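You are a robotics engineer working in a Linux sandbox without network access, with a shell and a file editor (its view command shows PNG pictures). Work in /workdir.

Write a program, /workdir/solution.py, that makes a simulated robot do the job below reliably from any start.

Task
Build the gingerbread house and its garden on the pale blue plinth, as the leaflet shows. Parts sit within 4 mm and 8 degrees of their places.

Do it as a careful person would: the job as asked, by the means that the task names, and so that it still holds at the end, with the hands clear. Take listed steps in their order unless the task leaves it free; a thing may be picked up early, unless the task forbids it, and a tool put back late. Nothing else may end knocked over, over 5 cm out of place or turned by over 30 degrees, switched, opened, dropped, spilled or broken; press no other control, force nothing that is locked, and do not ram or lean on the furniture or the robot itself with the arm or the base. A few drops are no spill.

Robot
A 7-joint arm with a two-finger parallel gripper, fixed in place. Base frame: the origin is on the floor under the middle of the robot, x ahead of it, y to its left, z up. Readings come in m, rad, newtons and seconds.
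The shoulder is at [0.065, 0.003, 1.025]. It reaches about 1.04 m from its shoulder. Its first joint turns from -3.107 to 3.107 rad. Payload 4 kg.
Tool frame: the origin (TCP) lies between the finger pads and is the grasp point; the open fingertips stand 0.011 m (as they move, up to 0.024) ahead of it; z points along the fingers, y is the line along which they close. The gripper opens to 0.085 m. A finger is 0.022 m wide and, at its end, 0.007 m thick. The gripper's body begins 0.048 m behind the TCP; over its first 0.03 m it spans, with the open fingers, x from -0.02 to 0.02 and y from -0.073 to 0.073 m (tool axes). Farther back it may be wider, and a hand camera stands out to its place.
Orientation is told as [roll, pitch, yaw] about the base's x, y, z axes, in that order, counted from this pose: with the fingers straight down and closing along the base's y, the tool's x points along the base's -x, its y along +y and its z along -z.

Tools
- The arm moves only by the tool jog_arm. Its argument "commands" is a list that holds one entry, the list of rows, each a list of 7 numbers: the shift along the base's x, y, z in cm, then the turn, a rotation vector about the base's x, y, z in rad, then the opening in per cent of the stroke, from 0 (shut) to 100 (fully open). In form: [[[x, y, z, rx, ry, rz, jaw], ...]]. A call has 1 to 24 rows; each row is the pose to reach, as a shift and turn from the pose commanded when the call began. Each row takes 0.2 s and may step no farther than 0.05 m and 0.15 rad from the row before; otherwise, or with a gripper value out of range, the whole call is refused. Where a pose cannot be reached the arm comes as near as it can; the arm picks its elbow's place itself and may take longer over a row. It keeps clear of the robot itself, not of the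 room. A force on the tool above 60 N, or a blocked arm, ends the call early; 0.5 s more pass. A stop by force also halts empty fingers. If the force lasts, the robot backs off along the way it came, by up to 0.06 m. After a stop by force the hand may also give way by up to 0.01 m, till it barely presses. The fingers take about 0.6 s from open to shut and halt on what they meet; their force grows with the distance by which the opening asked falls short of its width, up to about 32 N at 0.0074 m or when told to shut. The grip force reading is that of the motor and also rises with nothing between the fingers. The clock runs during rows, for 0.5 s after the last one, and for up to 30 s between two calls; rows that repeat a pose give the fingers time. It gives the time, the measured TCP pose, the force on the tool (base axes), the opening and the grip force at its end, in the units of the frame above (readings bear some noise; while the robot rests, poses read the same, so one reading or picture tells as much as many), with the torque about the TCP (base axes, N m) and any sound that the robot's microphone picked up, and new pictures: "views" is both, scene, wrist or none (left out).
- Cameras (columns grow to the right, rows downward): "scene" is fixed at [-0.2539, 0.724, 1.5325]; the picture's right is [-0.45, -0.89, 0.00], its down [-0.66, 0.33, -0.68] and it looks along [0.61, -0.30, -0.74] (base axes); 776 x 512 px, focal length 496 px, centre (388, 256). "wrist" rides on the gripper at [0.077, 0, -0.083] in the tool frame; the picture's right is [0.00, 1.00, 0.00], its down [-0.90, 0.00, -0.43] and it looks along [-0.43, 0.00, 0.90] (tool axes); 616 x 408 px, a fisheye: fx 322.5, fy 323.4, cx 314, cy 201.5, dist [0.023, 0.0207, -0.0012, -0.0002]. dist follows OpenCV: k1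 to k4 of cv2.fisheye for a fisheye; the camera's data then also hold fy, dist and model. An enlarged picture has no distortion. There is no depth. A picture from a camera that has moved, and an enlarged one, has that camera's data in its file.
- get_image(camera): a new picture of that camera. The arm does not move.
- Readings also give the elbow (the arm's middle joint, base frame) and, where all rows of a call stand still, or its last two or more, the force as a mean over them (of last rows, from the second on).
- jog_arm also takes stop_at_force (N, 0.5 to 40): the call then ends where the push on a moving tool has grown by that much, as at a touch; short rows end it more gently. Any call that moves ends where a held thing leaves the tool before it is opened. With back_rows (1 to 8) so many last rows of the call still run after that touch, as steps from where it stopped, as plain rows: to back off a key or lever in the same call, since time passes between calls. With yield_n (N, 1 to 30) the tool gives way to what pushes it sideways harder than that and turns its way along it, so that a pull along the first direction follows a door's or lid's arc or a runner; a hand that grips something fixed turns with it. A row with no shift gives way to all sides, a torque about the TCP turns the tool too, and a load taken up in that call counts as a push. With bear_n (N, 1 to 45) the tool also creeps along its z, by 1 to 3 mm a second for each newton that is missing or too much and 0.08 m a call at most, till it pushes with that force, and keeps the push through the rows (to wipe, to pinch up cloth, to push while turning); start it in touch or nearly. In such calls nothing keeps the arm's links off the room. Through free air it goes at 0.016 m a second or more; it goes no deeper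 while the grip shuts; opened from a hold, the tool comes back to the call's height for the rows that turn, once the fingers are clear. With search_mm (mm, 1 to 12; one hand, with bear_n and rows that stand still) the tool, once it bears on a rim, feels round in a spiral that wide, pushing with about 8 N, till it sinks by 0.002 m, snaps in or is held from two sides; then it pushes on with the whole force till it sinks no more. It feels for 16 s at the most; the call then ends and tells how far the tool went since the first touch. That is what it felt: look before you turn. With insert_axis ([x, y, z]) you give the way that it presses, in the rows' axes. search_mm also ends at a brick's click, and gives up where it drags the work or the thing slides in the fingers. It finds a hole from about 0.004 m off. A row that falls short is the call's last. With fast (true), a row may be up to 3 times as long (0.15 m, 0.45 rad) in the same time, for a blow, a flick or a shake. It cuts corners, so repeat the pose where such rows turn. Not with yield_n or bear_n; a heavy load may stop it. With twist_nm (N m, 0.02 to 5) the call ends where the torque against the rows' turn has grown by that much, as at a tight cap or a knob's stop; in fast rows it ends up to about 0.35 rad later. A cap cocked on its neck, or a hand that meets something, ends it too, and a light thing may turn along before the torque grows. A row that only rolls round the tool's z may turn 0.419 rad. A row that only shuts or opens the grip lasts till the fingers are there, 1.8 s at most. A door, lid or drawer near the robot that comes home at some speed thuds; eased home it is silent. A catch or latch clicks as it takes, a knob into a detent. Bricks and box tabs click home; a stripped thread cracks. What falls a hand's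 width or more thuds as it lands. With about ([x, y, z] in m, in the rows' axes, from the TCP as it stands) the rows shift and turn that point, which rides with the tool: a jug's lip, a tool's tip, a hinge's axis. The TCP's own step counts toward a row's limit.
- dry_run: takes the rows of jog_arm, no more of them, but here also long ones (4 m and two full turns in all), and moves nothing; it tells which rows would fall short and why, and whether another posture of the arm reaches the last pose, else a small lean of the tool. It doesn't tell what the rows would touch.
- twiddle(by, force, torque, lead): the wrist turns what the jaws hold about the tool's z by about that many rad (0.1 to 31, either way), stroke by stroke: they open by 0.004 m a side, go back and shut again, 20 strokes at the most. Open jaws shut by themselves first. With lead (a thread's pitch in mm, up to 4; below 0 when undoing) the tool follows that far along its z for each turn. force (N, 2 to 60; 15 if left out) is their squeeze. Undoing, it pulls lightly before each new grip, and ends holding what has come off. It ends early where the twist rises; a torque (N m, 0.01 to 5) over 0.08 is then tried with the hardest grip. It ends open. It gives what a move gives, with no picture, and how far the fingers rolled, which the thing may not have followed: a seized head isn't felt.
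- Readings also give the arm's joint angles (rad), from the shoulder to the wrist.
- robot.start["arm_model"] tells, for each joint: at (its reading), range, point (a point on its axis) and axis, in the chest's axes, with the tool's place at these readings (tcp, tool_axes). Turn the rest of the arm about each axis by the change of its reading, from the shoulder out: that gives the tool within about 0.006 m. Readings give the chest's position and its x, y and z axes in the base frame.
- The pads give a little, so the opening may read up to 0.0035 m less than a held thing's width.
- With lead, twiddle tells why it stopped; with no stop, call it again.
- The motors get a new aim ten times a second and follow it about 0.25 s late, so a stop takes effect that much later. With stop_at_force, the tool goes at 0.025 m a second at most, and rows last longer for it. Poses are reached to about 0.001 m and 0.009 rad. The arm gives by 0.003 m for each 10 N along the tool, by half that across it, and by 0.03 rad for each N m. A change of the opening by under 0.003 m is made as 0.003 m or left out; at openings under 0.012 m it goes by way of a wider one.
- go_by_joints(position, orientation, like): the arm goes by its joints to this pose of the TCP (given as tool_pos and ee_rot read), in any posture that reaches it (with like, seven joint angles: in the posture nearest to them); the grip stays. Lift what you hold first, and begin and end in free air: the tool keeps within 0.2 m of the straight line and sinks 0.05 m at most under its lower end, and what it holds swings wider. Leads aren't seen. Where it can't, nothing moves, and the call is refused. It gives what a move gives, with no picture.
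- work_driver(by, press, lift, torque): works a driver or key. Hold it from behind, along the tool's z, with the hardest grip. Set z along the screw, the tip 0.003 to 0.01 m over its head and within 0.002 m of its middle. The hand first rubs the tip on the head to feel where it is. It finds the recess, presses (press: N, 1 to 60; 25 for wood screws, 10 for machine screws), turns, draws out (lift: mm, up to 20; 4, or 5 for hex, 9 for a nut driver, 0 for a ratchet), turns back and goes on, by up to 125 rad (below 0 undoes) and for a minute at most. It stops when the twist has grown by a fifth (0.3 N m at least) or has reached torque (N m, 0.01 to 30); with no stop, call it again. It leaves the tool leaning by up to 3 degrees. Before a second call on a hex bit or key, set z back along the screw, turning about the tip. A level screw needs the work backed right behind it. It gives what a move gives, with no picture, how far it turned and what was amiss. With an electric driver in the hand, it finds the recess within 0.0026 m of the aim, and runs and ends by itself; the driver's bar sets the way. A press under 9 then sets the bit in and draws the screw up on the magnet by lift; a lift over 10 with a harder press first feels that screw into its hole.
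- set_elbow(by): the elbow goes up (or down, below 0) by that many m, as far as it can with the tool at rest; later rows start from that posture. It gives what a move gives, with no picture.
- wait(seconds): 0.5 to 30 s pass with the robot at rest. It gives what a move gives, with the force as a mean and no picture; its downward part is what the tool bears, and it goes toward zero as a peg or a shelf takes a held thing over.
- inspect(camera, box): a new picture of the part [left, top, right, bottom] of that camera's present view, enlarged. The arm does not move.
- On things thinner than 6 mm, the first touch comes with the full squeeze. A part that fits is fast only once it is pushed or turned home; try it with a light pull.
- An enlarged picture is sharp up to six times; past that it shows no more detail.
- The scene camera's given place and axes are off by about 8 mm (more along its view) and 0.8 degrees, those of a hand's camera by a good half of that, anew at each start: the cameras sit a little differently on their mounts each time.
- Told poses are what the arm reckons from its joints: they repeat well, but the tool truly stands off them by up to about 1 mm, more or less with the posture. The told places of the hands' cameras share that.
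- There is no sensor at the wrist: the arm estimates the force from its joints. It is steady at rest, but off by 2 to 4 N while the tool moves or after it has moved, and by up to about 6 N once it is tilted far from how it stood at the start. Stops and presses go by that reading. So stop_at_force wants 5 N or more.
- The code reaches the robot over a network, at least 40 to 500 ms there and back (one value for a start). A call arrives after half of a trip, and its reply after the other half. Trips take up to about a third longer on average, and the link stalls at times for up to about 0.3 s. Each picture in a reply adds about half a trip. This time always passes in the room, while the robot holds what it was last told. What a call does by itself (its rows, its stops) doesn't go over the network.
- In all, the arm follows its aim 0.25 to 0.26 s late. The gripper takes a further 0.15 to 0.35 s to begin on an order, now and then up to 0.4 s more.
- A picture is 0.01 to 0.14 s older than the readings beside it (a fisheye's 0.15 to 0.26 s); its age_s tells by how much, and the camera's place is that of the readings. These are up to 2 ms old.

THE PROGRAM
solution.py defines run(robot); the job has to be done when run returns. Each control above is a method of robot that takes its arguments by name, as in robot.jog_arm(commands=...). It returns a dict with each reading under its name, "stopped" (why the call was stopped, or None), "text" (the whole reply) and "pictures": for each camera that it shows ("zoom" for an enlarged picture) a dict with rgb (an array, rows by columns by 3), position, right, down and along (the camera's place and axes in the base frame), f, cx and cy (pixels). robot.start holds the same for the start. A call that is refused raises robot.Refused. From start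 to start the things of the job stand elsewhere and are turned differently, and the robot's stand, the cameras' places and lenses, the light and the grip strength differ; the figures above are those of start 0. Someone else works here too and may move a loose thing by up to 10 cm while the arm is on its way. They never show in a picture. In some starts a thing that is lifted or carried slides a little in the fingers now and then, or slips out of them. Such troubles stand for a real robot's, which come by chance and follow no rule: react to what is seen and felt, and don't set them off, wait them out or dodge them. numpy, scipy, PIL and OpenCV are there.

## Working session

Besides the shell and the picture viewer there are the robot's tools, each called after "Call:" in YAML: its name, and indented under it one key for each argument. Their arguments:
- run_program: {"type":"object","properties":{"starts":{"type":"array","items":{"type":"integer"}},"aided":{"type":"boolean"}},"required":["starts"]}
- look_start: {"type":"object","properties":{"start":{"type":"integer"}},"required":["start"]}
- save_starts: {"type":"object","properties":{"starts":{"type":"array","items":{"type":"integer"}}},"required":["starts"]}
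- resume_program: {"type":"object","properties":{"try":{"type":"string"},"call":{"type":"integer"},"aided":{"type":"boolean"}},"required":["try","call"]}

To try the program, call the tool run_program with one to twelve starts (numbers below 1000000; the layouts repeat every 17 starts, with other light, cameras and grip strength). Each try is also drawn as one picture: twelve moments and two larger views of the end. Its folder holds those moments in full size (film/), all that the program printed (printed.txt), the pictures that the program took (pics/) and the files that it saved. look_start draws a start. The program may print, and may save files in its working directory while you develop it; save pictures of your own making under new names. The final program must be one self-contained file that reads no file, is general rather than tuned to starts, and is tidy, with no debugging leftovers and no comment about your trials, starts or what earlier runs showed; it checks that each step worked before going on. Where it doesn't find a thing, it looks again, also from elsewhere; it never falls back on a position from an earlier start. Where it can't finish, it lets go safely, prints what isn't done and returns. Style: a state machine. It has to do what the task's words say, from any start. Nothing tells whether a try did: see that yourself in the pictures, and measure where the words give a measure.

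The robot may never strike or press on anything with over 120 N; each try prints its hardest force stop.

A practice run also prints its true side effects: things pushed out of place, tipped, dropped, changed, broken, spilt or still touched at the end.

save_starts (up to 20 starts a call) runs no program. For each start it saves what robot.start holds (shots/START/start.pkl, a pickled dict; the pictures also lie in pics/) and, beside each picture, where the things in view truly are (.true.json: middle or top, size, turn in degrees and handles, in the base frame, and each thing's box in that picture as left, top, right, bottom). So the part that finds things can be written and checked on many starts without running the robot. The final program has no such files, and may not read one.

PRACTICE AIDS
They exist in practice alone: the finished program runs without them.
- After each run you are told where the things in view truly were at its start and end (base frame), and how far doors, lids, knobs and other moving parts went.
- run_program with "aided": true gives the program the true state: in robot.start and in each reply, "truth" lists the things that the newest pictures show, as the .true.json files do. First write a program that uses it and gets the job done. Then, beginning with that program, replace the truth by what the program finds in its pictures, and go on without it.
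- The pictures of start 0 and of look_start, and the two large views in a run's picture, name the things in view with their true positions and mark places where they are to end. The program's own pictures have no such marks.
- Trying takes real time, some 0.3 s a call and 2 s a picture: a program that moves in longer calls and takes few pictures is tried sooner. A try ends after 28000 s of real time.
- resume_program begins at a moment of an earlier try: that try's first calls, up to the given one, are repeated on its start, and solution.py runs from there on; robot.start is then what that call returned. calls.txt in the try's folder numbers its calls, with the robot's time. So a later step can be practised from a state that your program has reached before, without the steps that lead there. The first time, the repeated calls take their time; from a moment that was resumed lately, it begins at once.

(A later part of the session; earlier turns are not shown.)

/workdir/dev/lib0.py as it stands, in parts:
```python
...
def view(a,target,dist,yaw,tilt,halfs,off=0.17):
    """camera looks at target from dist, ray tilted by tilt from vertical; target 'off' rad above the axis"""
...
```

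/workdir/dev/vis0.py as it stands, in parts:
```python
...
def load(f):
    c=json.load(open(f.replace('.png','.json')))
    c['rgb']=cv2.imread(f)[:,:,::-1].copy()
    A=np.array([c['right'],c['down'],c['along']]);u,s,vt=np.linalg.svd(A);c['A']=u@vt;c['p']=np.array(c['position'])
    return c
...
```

View /workdir/pics/m.png

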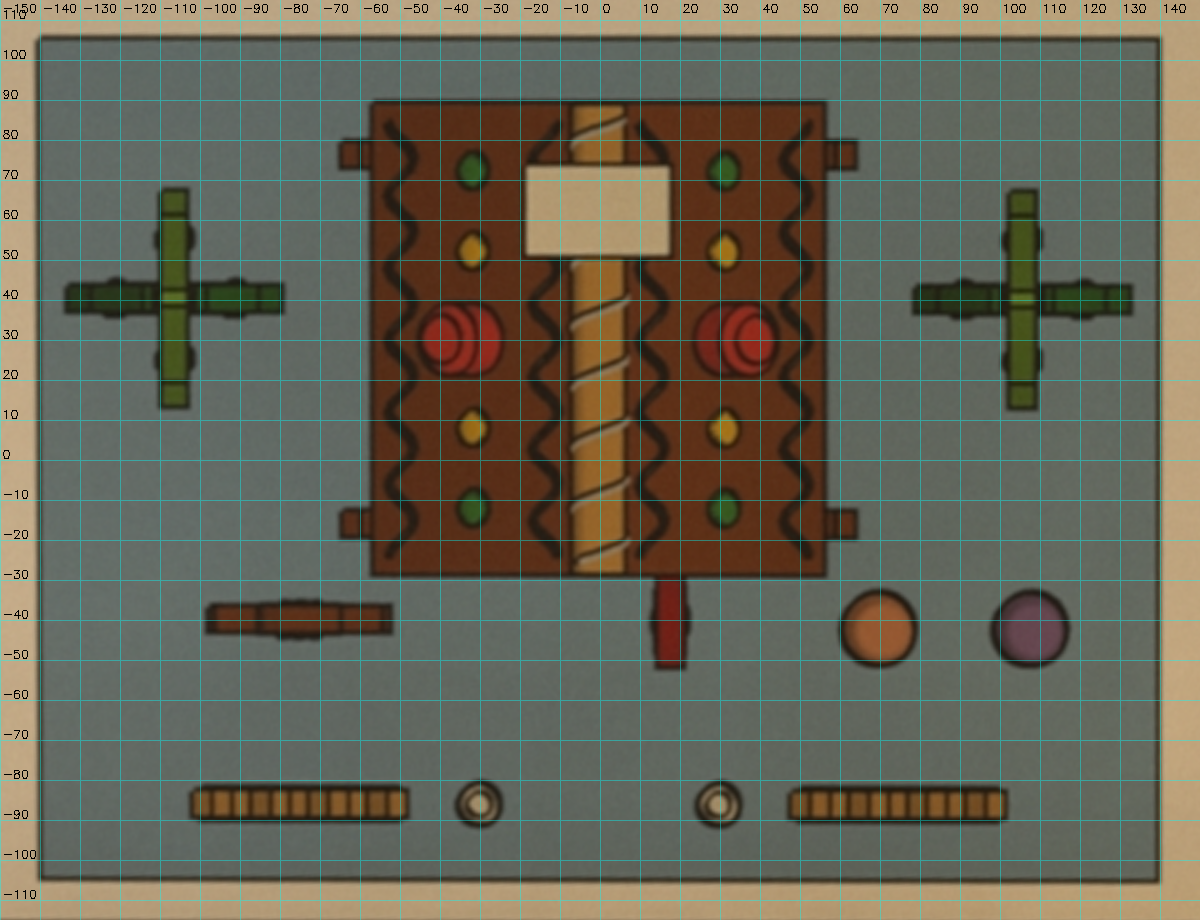

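```bash
mkdir -p /workdir/src; cd /workdir/src; cat > a_geometry.py <<'EOF'
"""Builds the gingerbread house and its garden on the plinth, step by step as the leaflet shows.

The kit's parts are described by their shapes.  Each is found by fitting its shape to the pictures, gripped just
hard enough to carry it, measured again in the hand above its place, let down, and checked.  `Builder` is the state
machine that does this; everything before it is geometry, vision and arm handling.

Poses are 4 x 4 matrices in the base frame, in metres.  Shapes are written down in millimetres.
"""
import functools
import itertools
import math

import cv2
import numpy as np
from scipy.ndimage import gaussian_filter1d
from scipy.optimize import least_squares
from scipy.spatial import ConvexHull
from scipy.spatial.transform import Rotation

MM = 0.001
DEG = math.pi / 180
X_AXIS, Y_AXIS, UP = np.eye(3)


# ---------------------------------------------------------------------------------------------------- geometry

def turn(vector):
    """Rotation matrix of a rotation vector."""
    return cv2.Rodrigues(np.asarray(vector, float))[0]


def turn_of(matrix):
    """Rotation vector of a rotation matrix."""
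    return Rotation.from_matrix(matrix).as_rotvec()


def frame(position=(0, 0, 0), rotation=None):
    pose = np.eye(4)
    pose[:3, 3] = position
    if rotation is not None:
        pose[:3, :3] = rotation
    return pose


def at(x=0, y=0, z=0, yaw=0, pitch=0, roll=0):
    """Pose from millimetres and degrees."""
    rotation = turn(UP * yaw * DEG) @ turn(Y_AXIS * pitch * DEG) @ turn(X_AXIS * roll * DEG)
    return frame(np.array([x, y, z]) * MM, rotation)


def inverse(pose):
    return frame(-pose[:3, :3].T @ pose[:3, 3], pose[:3, :3].T)


def placed(pose, points):
    return np.asarray(points) @ pose[:3, :3].T + pose[:3, 3]


def shifted(pose, shift):
    return frame(pose[:3, 3] + shift, pose[:3, :3])


def motion(six):
    """Pose of a small motion: three shifts, then a rotation vector."""
    return frame(six[:3], turn(six[3:]))


def motion_of(pose):
    return np.r_[pose[:3, 3], turn_of(pose[:3, :3])]


def unit(vectors):
    return vectors / (np.linalg.norm(vectors, axis=-1, keepdims=True) + 1e-12)


def wrapped(angle):
    return (angle + math.pi) % (2 * math.pi) - math.pi


def turn_between(a, b):
    """Rotation vector that takes the direction a to the direction b by the shortest way."""
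    axis = np.cross(a, b)
    return unit(axis) * math.atan2(np.linalg.norm(axis), np.dot(a, b))


def box(x, y, z):
    """Corners of a box; a single number stands for the range from minus to plus that number."""
    return np.array(list(itertools.product(*[(-r, r) if np.isscalar(r) else r for r in (x, y, z)])), float)


def circle(x, y, radius, sides=24):
    angles = np.arange(sides) * 2 * math.pi / sides
    return np.c_[x + radius * np.cos(angles), y + radius * np.sin(angles)]


def rectangle(x, y, length, width):
    return np.array([[-1, -1], [1, -1], [1, 1], [-1, 1]]) * [length / 2, width / 2] + [x, y]


def stroke(start, end, width):
    start, end = np.array(start, float), np.array(end, float)
    side = unit(end - start)[::-1] * [-width / 2, width / 2]
    return np.array([start - side, end - side, end + side, start + side])


def mirrored(outline):
    return [(-a, b) for a, b in outline]


def slab(outline, thickness):
    """Corners of a plate whose outline lies in the x-z plane."""
    return np.array([(x, y, z) for x, z in outline for y in (-thickness / 2, thickness / 2)], float)


def lathed(profile, sides=24):
    """Corners of a body of revolution about z, from (radius, height) pairs."""
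    return np.vstack([np.c_[circle(0, 0, r, sides), np.full(sides, z)] for r, z in profile])


class Shape:
    """A rigid thing: convex pieces with their colours, and marks (outlines on its faces).

    It keeps samples of its edges, for fitting to pictures, and of its skin, for colour and clearance tests.
    """

    def __init__(self, pieces, marks=(), rounding=0.0, spacing=2.5):
        self.rounding, self.spacing = rounding * MM, spacing * MM
        self.hulls = [ConvexHull(np.asarray(corners, float) * MM) for corners, _ in pieces]
        self.colours, self.marks = [colour for _, colour in pieces], marks
        faces = [hull.equations[np.unique(hull.equations.round(6), axis=0, return_index=True)[1]]
                 for hull in self.hulls]
        self.planes = np.vstack(faces)
        self.first_plane = np.cumsum([0] + [len(f) for f in faces[:-1]])
        self.corners = np.vstack([hull.points[hull.vertices] for hull in self.hulls])
        self.low, self.high = self.corners.min(0), self.corners.max(0)
        self.middle = (self.low + self.high) / 2
        self.radius = np.linalg.norm(self.corners - self.middle, axis=1).max()

    def piece_distances(self, points):
        return np.maximum.reduceat(points @ self.planes[:, :3].T + self.planes[:, 3], self.first_plane, axis=1)

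    def distance(self, points):
        """How far each point is outside the shape at least; negative inside."""
        return self.piece_distances(points).min(1)

    def hides(self, points, eye):
        """Whether the shape stands between each point and the eye."""
        ray = eye - points
        offset = points @ self.planes[:, :3].T + self.planes[:, 3] + 0.15 * MM
        rate = ray @ self.planes[:, :3].T
        crossing = -offset / np.where(np.abs(rate) < 1e-12, 1e-12, rate)
        enter = np.maximum.reduceat(np.where(rate <= -1e-12, crossing, 0.0), self.first_plane, axis=1)
        leave = np.minimum.reduceat(np.where(rate > -1e-12, crossing, 1.0), self.first_plane, axis=1)
        return (np.maximum(enter, 0) < np.minimum(leave, 1)).any(1)

    def _bare(self, points, piece):
        distances = self.piece_distances(points)
        distances[:, piece] = 1
        return distances.min(1) > 0.1 * MM

    def _along(self, start, end):
        length = np.linalg.norm(end - start)
        count = int(min(40, max(1, round(length / self.spacing))))
        return start + np.outer((np.arange(count) + 0.5) / count, end - start), length / count

    @functools.cached_property
    def edges(self):
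        """Samples of the edges: point, tangent, both faces' normals, outward direction, length and colour."""
        rows = []
        for piece, hull in enumerate(self.hulls):
            for face, neighbours in enumerate(hull.neighbors):
                for other in neighbours[neighbours > face]:
                    first, second = hull.equations[[face, other], :3]
                    start, end = hull.points[np.intersect1d(hull.simplices[face], hull.simplices[other])]
                    if first @ second > 0.9999 or np.linalg.norm(end - start) < 0.9 * MM:
                        continue
                    points, length = self._along(start, end)
                    rows += [(p, unit(end - start), first, second, unit(first + second), length, self.colours[piece])
                             for p in points[self._bare(points, piece)]]
        for plane, outline, colour in self.marks:
            corners = placed(plane, np.c_[np.asarray(outline) * MM, np.zeros(len(outline))])
            normal = plane[:3, 2]
            for start, end in zip(corners, np.roll(corners, -1, 0)):
                outward = unit(np.cross(end - start, normal))
                outward *= np.sign(outward @ (start - corners.mean(0)))
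                points, length = self._along(start, end)
                rows += [(p, unit(end - start), normal, normal, outward, length, colour) for p in points]
        return [np.array(column) for column in zip(*rows)]

    @functools.cached_property
    def skin(self):
        """Evenly spread samples of the surface: point, normal and colour."""
        rng, rows = np.random.default_rng(0), []
        for piece, hull in enumerate(self.hulls):
            triangles = hull.points[hull.simplices]
            areas = np.linalg.norm(np.cross(*(triangles[:, 1:] - triangles[:, :1]).transpose(1, 0, 2)), axis=1)
            count = int(min(3000, hull.area / self.spacing ** 2)) + 1
            face = np.searchsorted(np.cumsum(areas), (np.arange(count) + 0.5) / count * areas.sum())
            points = np.einsum("nk,nkd->nd", rng.dirichlet([1, 1, 1], count), triangles[face])
            bare = self._bare(points, piece)
            rows += [(p, n, self.colours[piece]) for p, n in zip(points[bare], hull.equations[face[bare], :3])]
        points, normals, colours = (np.array(column) for column in zip(*rows))
        colours = colours.astype("U12")
        for plane, outline, colour in self.marks:
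            flat = placed(inverse(plane), points) / MM
            sides = ConvexHull(outline).equations
            colours[(np.abs(flat[:, 2]) < 2) & ((flat[:, :2] @ sides[:, :2].T + sides[:, 2]).max(1) < 0)] = colour
        return points, normals, colours

    @functools.cached_property
    def cloud(self):
        """Corners, edges and skin, thinned out for clearance tests."""
        points = np.vstack([self.corners, self.edges[0], self.skin[0]])
        return points[np.unique(np.floor(points / (2 * self.spacing)), axis=0, return_index=True)[1]]


class Body:
    """A shape at a pose."""

    def __init__(self, shape, pose):
        self.shape, self.pose = shape, pose

    @property
    def middle(self):
        return placed(self.pose, self.shape.middle)

    def distance(self, points, within):
        """Least distance of the points from the body, or `within` if none is nearer than that."""
        local = (points - self.pose[:3, 3]) @ self.pose[:3, :3]
        near = local[((local > self.shape.low - within) & (local < self.shape.high + within)).all(1)]
        return min(within, self.shape.distance(near).min()) if len(near) else within

    def hides(self, points, eye):
        back = inverse(self.pose)
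        points, eye = placed(back, points), placed(back, eye)
        rays, middle = unit(points - eye), self.shape.middle - eye
        near = middle @ middle - np.maximum(rays @ middle, 0) ** 2 < self.shape.radius ** 2
        hidden = np.zeros(len(points), bool)
        if near.any():
            hidden[near] = self.shape.hides(points[near], eye)
        return hidden


def clearance(points, bodies, within):
    """Least distance of the points from any of the bodies, up to `within`."""
    low, high = points.min(0), points.max(0)
    for body in bodies:
        middle = body.middle
        if np.linalg.norm(middle - np.clip(middle, low, high)) < body.shape.radius + within:
            within = body.distance(points, within)
    return within
EOF
cat > b_kit.py <<'EOF'


# ---------------------------------------------------------------------------------------------------- the kit
# The kit's frame lies in the middle of the plinth's top: x to the back, y to the left, z up.
# A plate's own frame lies in the middle of its shoulder line: x along it, y through it, z up.

PLATE = 7.0
TAB_DEPTH = 13.0
MAT_Z, TABLE_Z = -17.0, -23.0
ROOF_SLOPE, RIDGE_Z = 35.0, 92.0


def plate(colour, middle_pieces, side_pieces=(), tab=0, marks=(), side_marks=()):
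    """A symmetric plate from the right halves of its middle pieces and from its right-hand pieces."""
    if tab:
        middle_pieces = [*middle_pieces, [(tab, 0), (tab, 1.5 - TAB_DEPTH), (tab - 1.5, -TAB_DEPTH)]]
    outlines = [half + mirrored(half) for half in middle_pieces]
    outlines += [outline for piece in side_pieces for outline in (piece, mirrored(piece))]
    marks = [*marks, *side_marks, *[(mirrored(outline), tint) for outline, tint in side_marks]]
    faces = [at(y=-PLATE / 2 - 0.7, roll=90), at(y=PLATE / 2 + 0.7, yaw=180, roll=90)]
    return Shape([(slab(outline, PLATE), colour) for outline in outlines],
                 [(face, outline, tint) for face in faces for outline, tint in marks], rounding=0.8)


def gable(marks):
    body = [[(50, 0), (50, 57), (0, RIDGE_Z)]]
    hook = [[(50, 40), (55.7, 45.2), (54.1, 54.1), (50, 57)], [(55.7, 45.2), (64.5, 57.8), (59.3, 61.5), (54.1, 54.1)]]
    return plate("ginger", body, hook, 30, marks, [(stroke((0.6, 84.9), (46.3, 52.9), 1.9), "icing")])


def arc(z, radius, first):
    return [(radius * math.cos(a * DEG), z + radius * math.sin(a * DEG)) for a in range(first, 91, 30)]


DOOR_GABLE = gable([(circle(0, 64, 6.4, 12), "red"), (arc(29, 12, 0) + [(12, 2), (-12, 2)] + mirrored(arc(29, 12, 0)), "dark")])
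WINDOW_GABLE = gable([(circle(0, 64, 6.4, 12), "yellow")])
WALL = plate("ginger", [[(42, 0), (42, 54)]], tab=24)
DARK_TREE = plate("fir", [[(27, 0), (14.5, 25)]], [[(3.8, 25), (14.5, 25), (14, 26), (3.8, 26)],
                                                   [(3.8, 26), (21, 26), (8.5, 50), (5.3, 50), (3.8, 46)]], 12)
LIGHT_TREE = plate("lime", [[(21, 26.5), (2, 66)]], [[(5.3, 0), (27, 0), (14, 26.5), (3.8, 26.5), (3.8, 1.5)]])
FIGURE = plate("ginger", [[(13, 0), (9, 22)], [(9, 22), (9, 34)], [(7, 34), (7, 38)], arc(45, 10, -30)],
               [[(9, 26), (21, 25), (23, 29.5), (21, 34), (9, 34)]], 10)
DOOR = plate("red", [[(12, 0)] + arc(28, 12, 0)], tab=8)
FENCE = plate("wafer", [[(27, 0), (27, 16)]],
              [[(x - 4.8, 16), (x + 4.8, 16), (x + 4.8, 22), (x, 27), (x - 4.8, 22)] for x in (7.4, 22.2)], 18,
              [(rectangle(0, 7.5, 50, 1.9), "icing")])
CANDY = Shape([(lathed([(3.8, -13), (5, -11.5), (5, 47), (3.2, 49)], 16), "icing")])
GUMDROP_PROFILE = [(7.8, 0), (9, 1.2), (9, 20.5), (6.6, 26.2), (2.5, 29)]
ORANGE_GUMDROP = Shape([(lathed(GUMDROP_PROFILE), "orange")], spacing=2)
PURPLE_GUMDROP = Shape([(lathed(GUMDROP_PROFILE), "purple")], spacing=2)
PANEL = Shape([(box(59, 31, (0, 6)), "ginger"), (lathed([(9, 6), (9, 17), (6, 20)]), "red")],
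              [(at(z=7), circle(x, 0, 4.5, 12), tint)
               for x, tint in ((-42, "fir"), (-22, "yellow"), (22, "yellow"), (42, "fir"))], rounding=0.4)
ROLL = Shape([(lathed([(6, -59), (7, -58), (7, 58), (6, 59)], 16)[:, ::-1], "wafer")])
CHIMNEY_LEG = [(18, 0), (18, 18), (8, 18), (8, 5), (15, 0)]
CHIMNEY = Shape([(box(18, 11, (18, 36)), "chocolate"), (slab(CHIMNEY_LEG, 22), "chocolate"),
                 (slab(mirrored(CHIMNEY_LEG), 22), "chocolate"), (box(18.5, 11.5, (36, 39)), "icing")],
                rounding=0.4, spacing=2)

SLOTS = [(-16, 0, 7.6, 60.6), (76, 0, 7.6, 60.6), (-40, -18, 16.6, 7.6), (-40, 75, 7.6, 20.6)] + [
    (x, side * y, length, width) for side in (1, -1)
    for x, y, length, width in ((30, 46.5, 48.6, 7.6), (40, 106, 7.6, 24.6), (-86, 75, 7.6, 36.6))]
HOLES = [(-86, 30, 5.35), (-86, -30, 5.35), (-42, -70, 9.5), (-42, -108, 9.5)]
PLINTH = Shape([(box(105, 140, (MAT_Z, 0)), "blue")],
               [(at(), outline, "socket") for outline in
                [rectangle(*slot) for slot in SLOTS] + [circle(*hole, 20) for hole in HOLES]], spacing=3)


# ---------------------------------------------------------------------------------------------------- the hand

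def fingertip(opening):
    """How far the fingertips stand ahead of the TCP, in mm, at an opening in mm."""
    return math.sqrt(57.5 ** 2 - (opening / 2 - 5.7) ** 2) - 33.3


@functools.lru_cache(maxsize=None)
def hand(opening):
    """The gripper and the wrist in the tool's frame, at an opening in whole mm."""
    def link(outline, half_width):
        return np.array([(x, y, z) for y, z in outline for x in (-half_width, half_width)])

    def bar(start, end, radius, half_width):
        return link(np.vstack([circle(*start, radius, 8), circle(*end, radius, 8)]), half_width)

    half, tip = opening / 2, fingertip(opening)
    crank = 0.8 * (1 - opening / 85) - 0.12
    knuckle = (30.6 + 31.7 * math.cos(crank), -83.5 + 31.7 * math.sin(crank))
    finger = [box(11, (half, half + 7.3), (tip - 38, tip)),
              link([(half + 7, tip - 4), (half + 12, tip - 6), (half + 14, tip - 38), (half + 7, tip - 38)], 9),
              link([(half + 2, tip - 38), (half + 14, tip - 34), (half + 31, tip - 47), (half + 31, tip - 57),
                    (half + 2, tip - 52)], 13.5),
              bar((half + 7.5, tip - 44.5), (13.2, -77.5), 6.5, 19.5),
              bar((half + 25.5, tip - 51), knuckle, 6.5, 12), bar((30.6, -83.5), knuckle, 7.5, 12.5)]
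    fixed = [box(19, 38, (-100, -63)), lathed([(39, -140), (39, -90)], 12), lathed([(47, -330), (43, -135)], 12),
             box((74, 106), 14, (-116, -84)), box((35, 80), 6, (-125, -100)), box((-66, -38), 20, (-135, -80)),
             box((35, 85), 48, (-178, -135))]
    pieces = finger + [piece * [1, -1, 1] for piece in finger] + fixed
    return Shape([(piece, "dark") for piece in pieces], spacing=4)
EOF
cat > c_vision.py <<'EOF'


# ---------------------------------------------------------------------------------------------------- vision

class View:
    """A picture with its camera's pose (x right, y down, z along the view)."""

    def __init__(self, picture):
        self.rgb = np.asarray(picture["rgb"])
        axes = np.array([picture["right"], picture["down"], picture["along"]], float).T
        self.pose = frame(picture["position"], Rotation.from_matrix(axes).as_matrix())
        self.focal = np.array([picture["f"], picture.get("fy", picture["f"])], float)
        self.centre = np.array([picture["cx"], picture["cy"]], float) - 0.5
        self.fisheye = picture.get("dist") if picture.get("model") == "fisheye" else None
        self.size = np.array(self.rgb.shape[1::-1])
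        self.white = np.zeros(3)
        self.blockers = []

    @property
    def eye(self):
        return self.pose[:3, 3]

    @functools.cached_property
    def logs(self):
        return np.log(cv2.GaussianBlur(self.rgb.astype(np.float32), (0, 0), 0.7) + 8)

    def project(self, points):
        local = (np.asarray(points) - self.eye) @ self.pose[:3, :3]
        if self.fisheye is None:
            return self.centre + self.focal * local[..., :2] / np.maximum(local[..., 2:], 1e-3)
        radius = np.linalg.norm(local[..., :2], axis=-1, keepdims=True) + 1e-12
        angle = np.arctan2(radius, local[..., 2:])
        bent = angle * (1 + sum(k * angle ** (2 * i + 2) for i, k in enumerate(self.fisheye)))
        return self.centre + self.focal * local[..., :2] * bent / radius

    def inside(self, pixels, margin=2):
        return ((pixels >= margin) & (pixels <= self.size - 1 - margin)).all(-1)

    def sample(self, image, pixels):
        """Values of an image of this view at a two-dimensional array of pixels."""
        return cv2.remap(image, pixels.astype(np.float32), None, cv2.INTER_LINEAR, borderMode=cv2.BORDER_REPLICATE)

    def sees(self, points, bodies):
        seen = self.inside(self.project(points))
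        for body in [*bodies, *self.blockers]:
            if seen.any():
                seen[seen] = ~body.hides(points[seen], self.eye)
        return seen
EOF
cat > /workdir/dev/ld.py <<'EOF'
import glob,json,sys,os,pickle
_src=''.join(open(f).read() for f in sorted(glob.glob('/workdir/src/[a-y]_*.py')))
open('/workdir/dev/_all.py','w').write(_src)
from _all import *
def pic(f):
    c=json.load(open(f.replace('.png','.json')));c['rgb']=cv2.imread(f)[:,:,::-1].copy();return c
def save(f,ims,cols=3,scale=1):
    if scale!=1: ims=[cv2.resize(i,None,fx=scale,fy=scale,interpolation=cv2.INTER_AREA if scale<1 else cv2.INTER_CUBIC) for i in ims]
    W=max(i.shape[1] for i in ims);H=max(i.shape[0] for i in ims);M=np.zeros((H*((len(ims)+cols-1)//cols),W*min(cols,len(ims)),3),np.uint8)
    for k,i in enumerate(ims): M[(k//cols)*H:(k//cols)*H+i.shape[0],(k%cols)*W:(k%cols)*W+i.shape[1]]=i
    cv2.imwrite('/workdir/pics/'+f,M[:,:,::-1])
def draw(view,bodies,im=None,col=(0,255,255),others=(),s=1):
    if im is None: im=view.rgb.copy() if s==1 else cv2.resize(view.rgb,None,fx=s,fy=s,interpolation=cv2.INTER_CUBIC)
    for b in bodies:
        P,T,n1,n2,out,L,c=b.shape.edges;R=b.pose[:3,:3];P=placed(b.pose,P);e=view.eye-P
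        f1=((n1@R.T)*e).sum(1)>0;f2=((n2@R.T)*e).sum(1)>0;d=(n1*n2).sum(1)
        k=(f1!=f2)|(f1&f2&((d<.85)|(d>.9999)));k&=view.sees(P,[*bodies,*others])
        for p,t,l in zip(P[k],T[k]@R.T,L[k]):
            u=((view.project([p-t*l*.3,p+t*l*.3])+.5)*s-.5)*16
            cv2.line(im,tuple(u[0].astype(int)),tuple(u[1].astype(int)),col,1,cv2.LINE_AA,4)
    return im
np.set_printoptions(suppress=True,linewidth=200)
EOF
cd ../dev; cat > t6.py <<'EOF'
from ld import *
K=frame([.5005,.1202,.743])
v=View(pic('../runs/003_start12/pics/007_zoom.png'))
uv=np.array([[413,32],[741,180],[378,472],[467,101],[185,294],[359,334],[438,378],[635,223],[600,158],[501,328]])
P=placed(K,np.array([[105,-140,0],[-105,-140,0],[-105,140,0],[40,-106,0],[40,106,0],[-40,75,0],[-86,75,0],[-86,-75,0],[-42,-108,0],[-86,30,0]])*MM)
p0=v.pose.copy()
def f(x):
    v.pose=p0@motion(x);return np.r_[(v.project(P)-uv).ravel(),x/np.array([.008]*3+[.014]*3)*.5]
s=least_squares(f,np.zeros(6));print(s.x,s.fun.round(1));sc=p0@motion(s.x)
ims=[]
for n,yaw in ((2,-.85),(5,-.85-1.57)):
    v=View(pic(f'../runs/007_start12/pics/{n:03d}_zoom.png'));v.pose=sc
    T=frame([.45,.15,.9],turn(UP*yaw)@np.diag([-1.,1,-1]))
    v.rgb=(255*(v.rgb/255)**.6).astype(np.uint8)
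    ims.append(draw(v,[Body(hand(7),T)],s=2)[:,300:1200])
save('m.png',ims,2)
EOF
python3 t6.py
```

```text
[-0.00265873 -0.00466237 -0.01730536  0.00306336  0.00320157  0.00448431] [-0.3 -0.1  0.3 -1.1 -0.8  1.1  1.   0.4 -0.6 -0.4  0.6 -0.5  1.  -0.9 -0.8  0.3 -0.6  1.1  0.2  0.  -0.2 -0.3 -1.1  0.1  0.1  0.2]
```

View /workdir/pics/m.png

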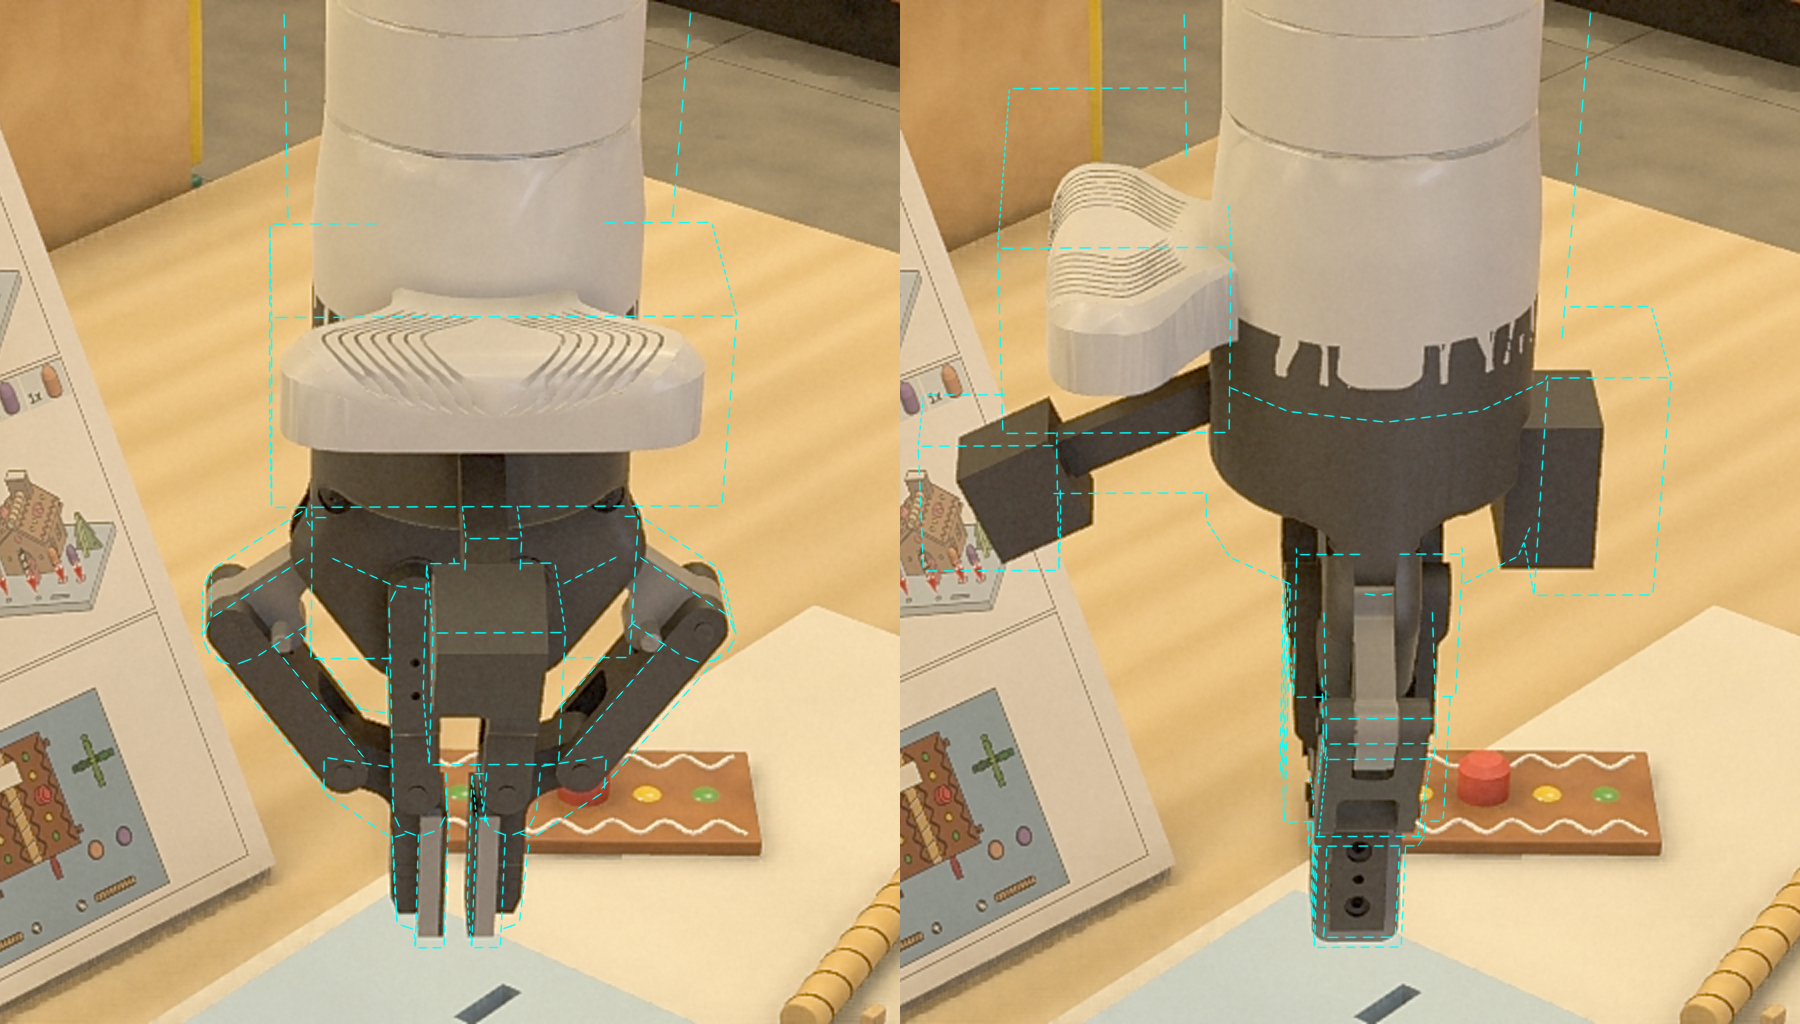

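```bash
cd /workdir; ls; ls dev src shots runs pics 2>/dev/null | head -150; wc -l src/* dev/*.py
```

```text
dev
pics
runs
shots
solution.py
src
start0
dev:
_all.py
ld.py
lib0.py
mont.py
t1.py
t2.py
t3.py
t4.py
t5.py
t6.py
vis0.py

pics:
m.png
m2.png
mont0.png
mont12.png
mont6.png

runs:
002_start12
003_start12
004_start12
005_start12
006_start12
007_start12
008_start12
009_start12
010_start12
011_start12

shots:
0
1
10
11
12
13
14
15
16
2
3
4
5
6
7
8
9

src:
a_geometry.py
b_kit.py
c_vision.py
  251 src/a_geometry.py
   98 src/b_kit.py
   48 src/c_vision.py
  397 dev/_all.py
   22 dev/ld.py
   55 dev/lib0.py
   12 dev/mont.py
   11 dev/t1.py
   59 dev/t2.py
   10 dev/t3.py
   14 dev/t4.py
   17 dev/t5.py
   16 dev/t6.py
   36 dev/vis0.py
 1046 total
```

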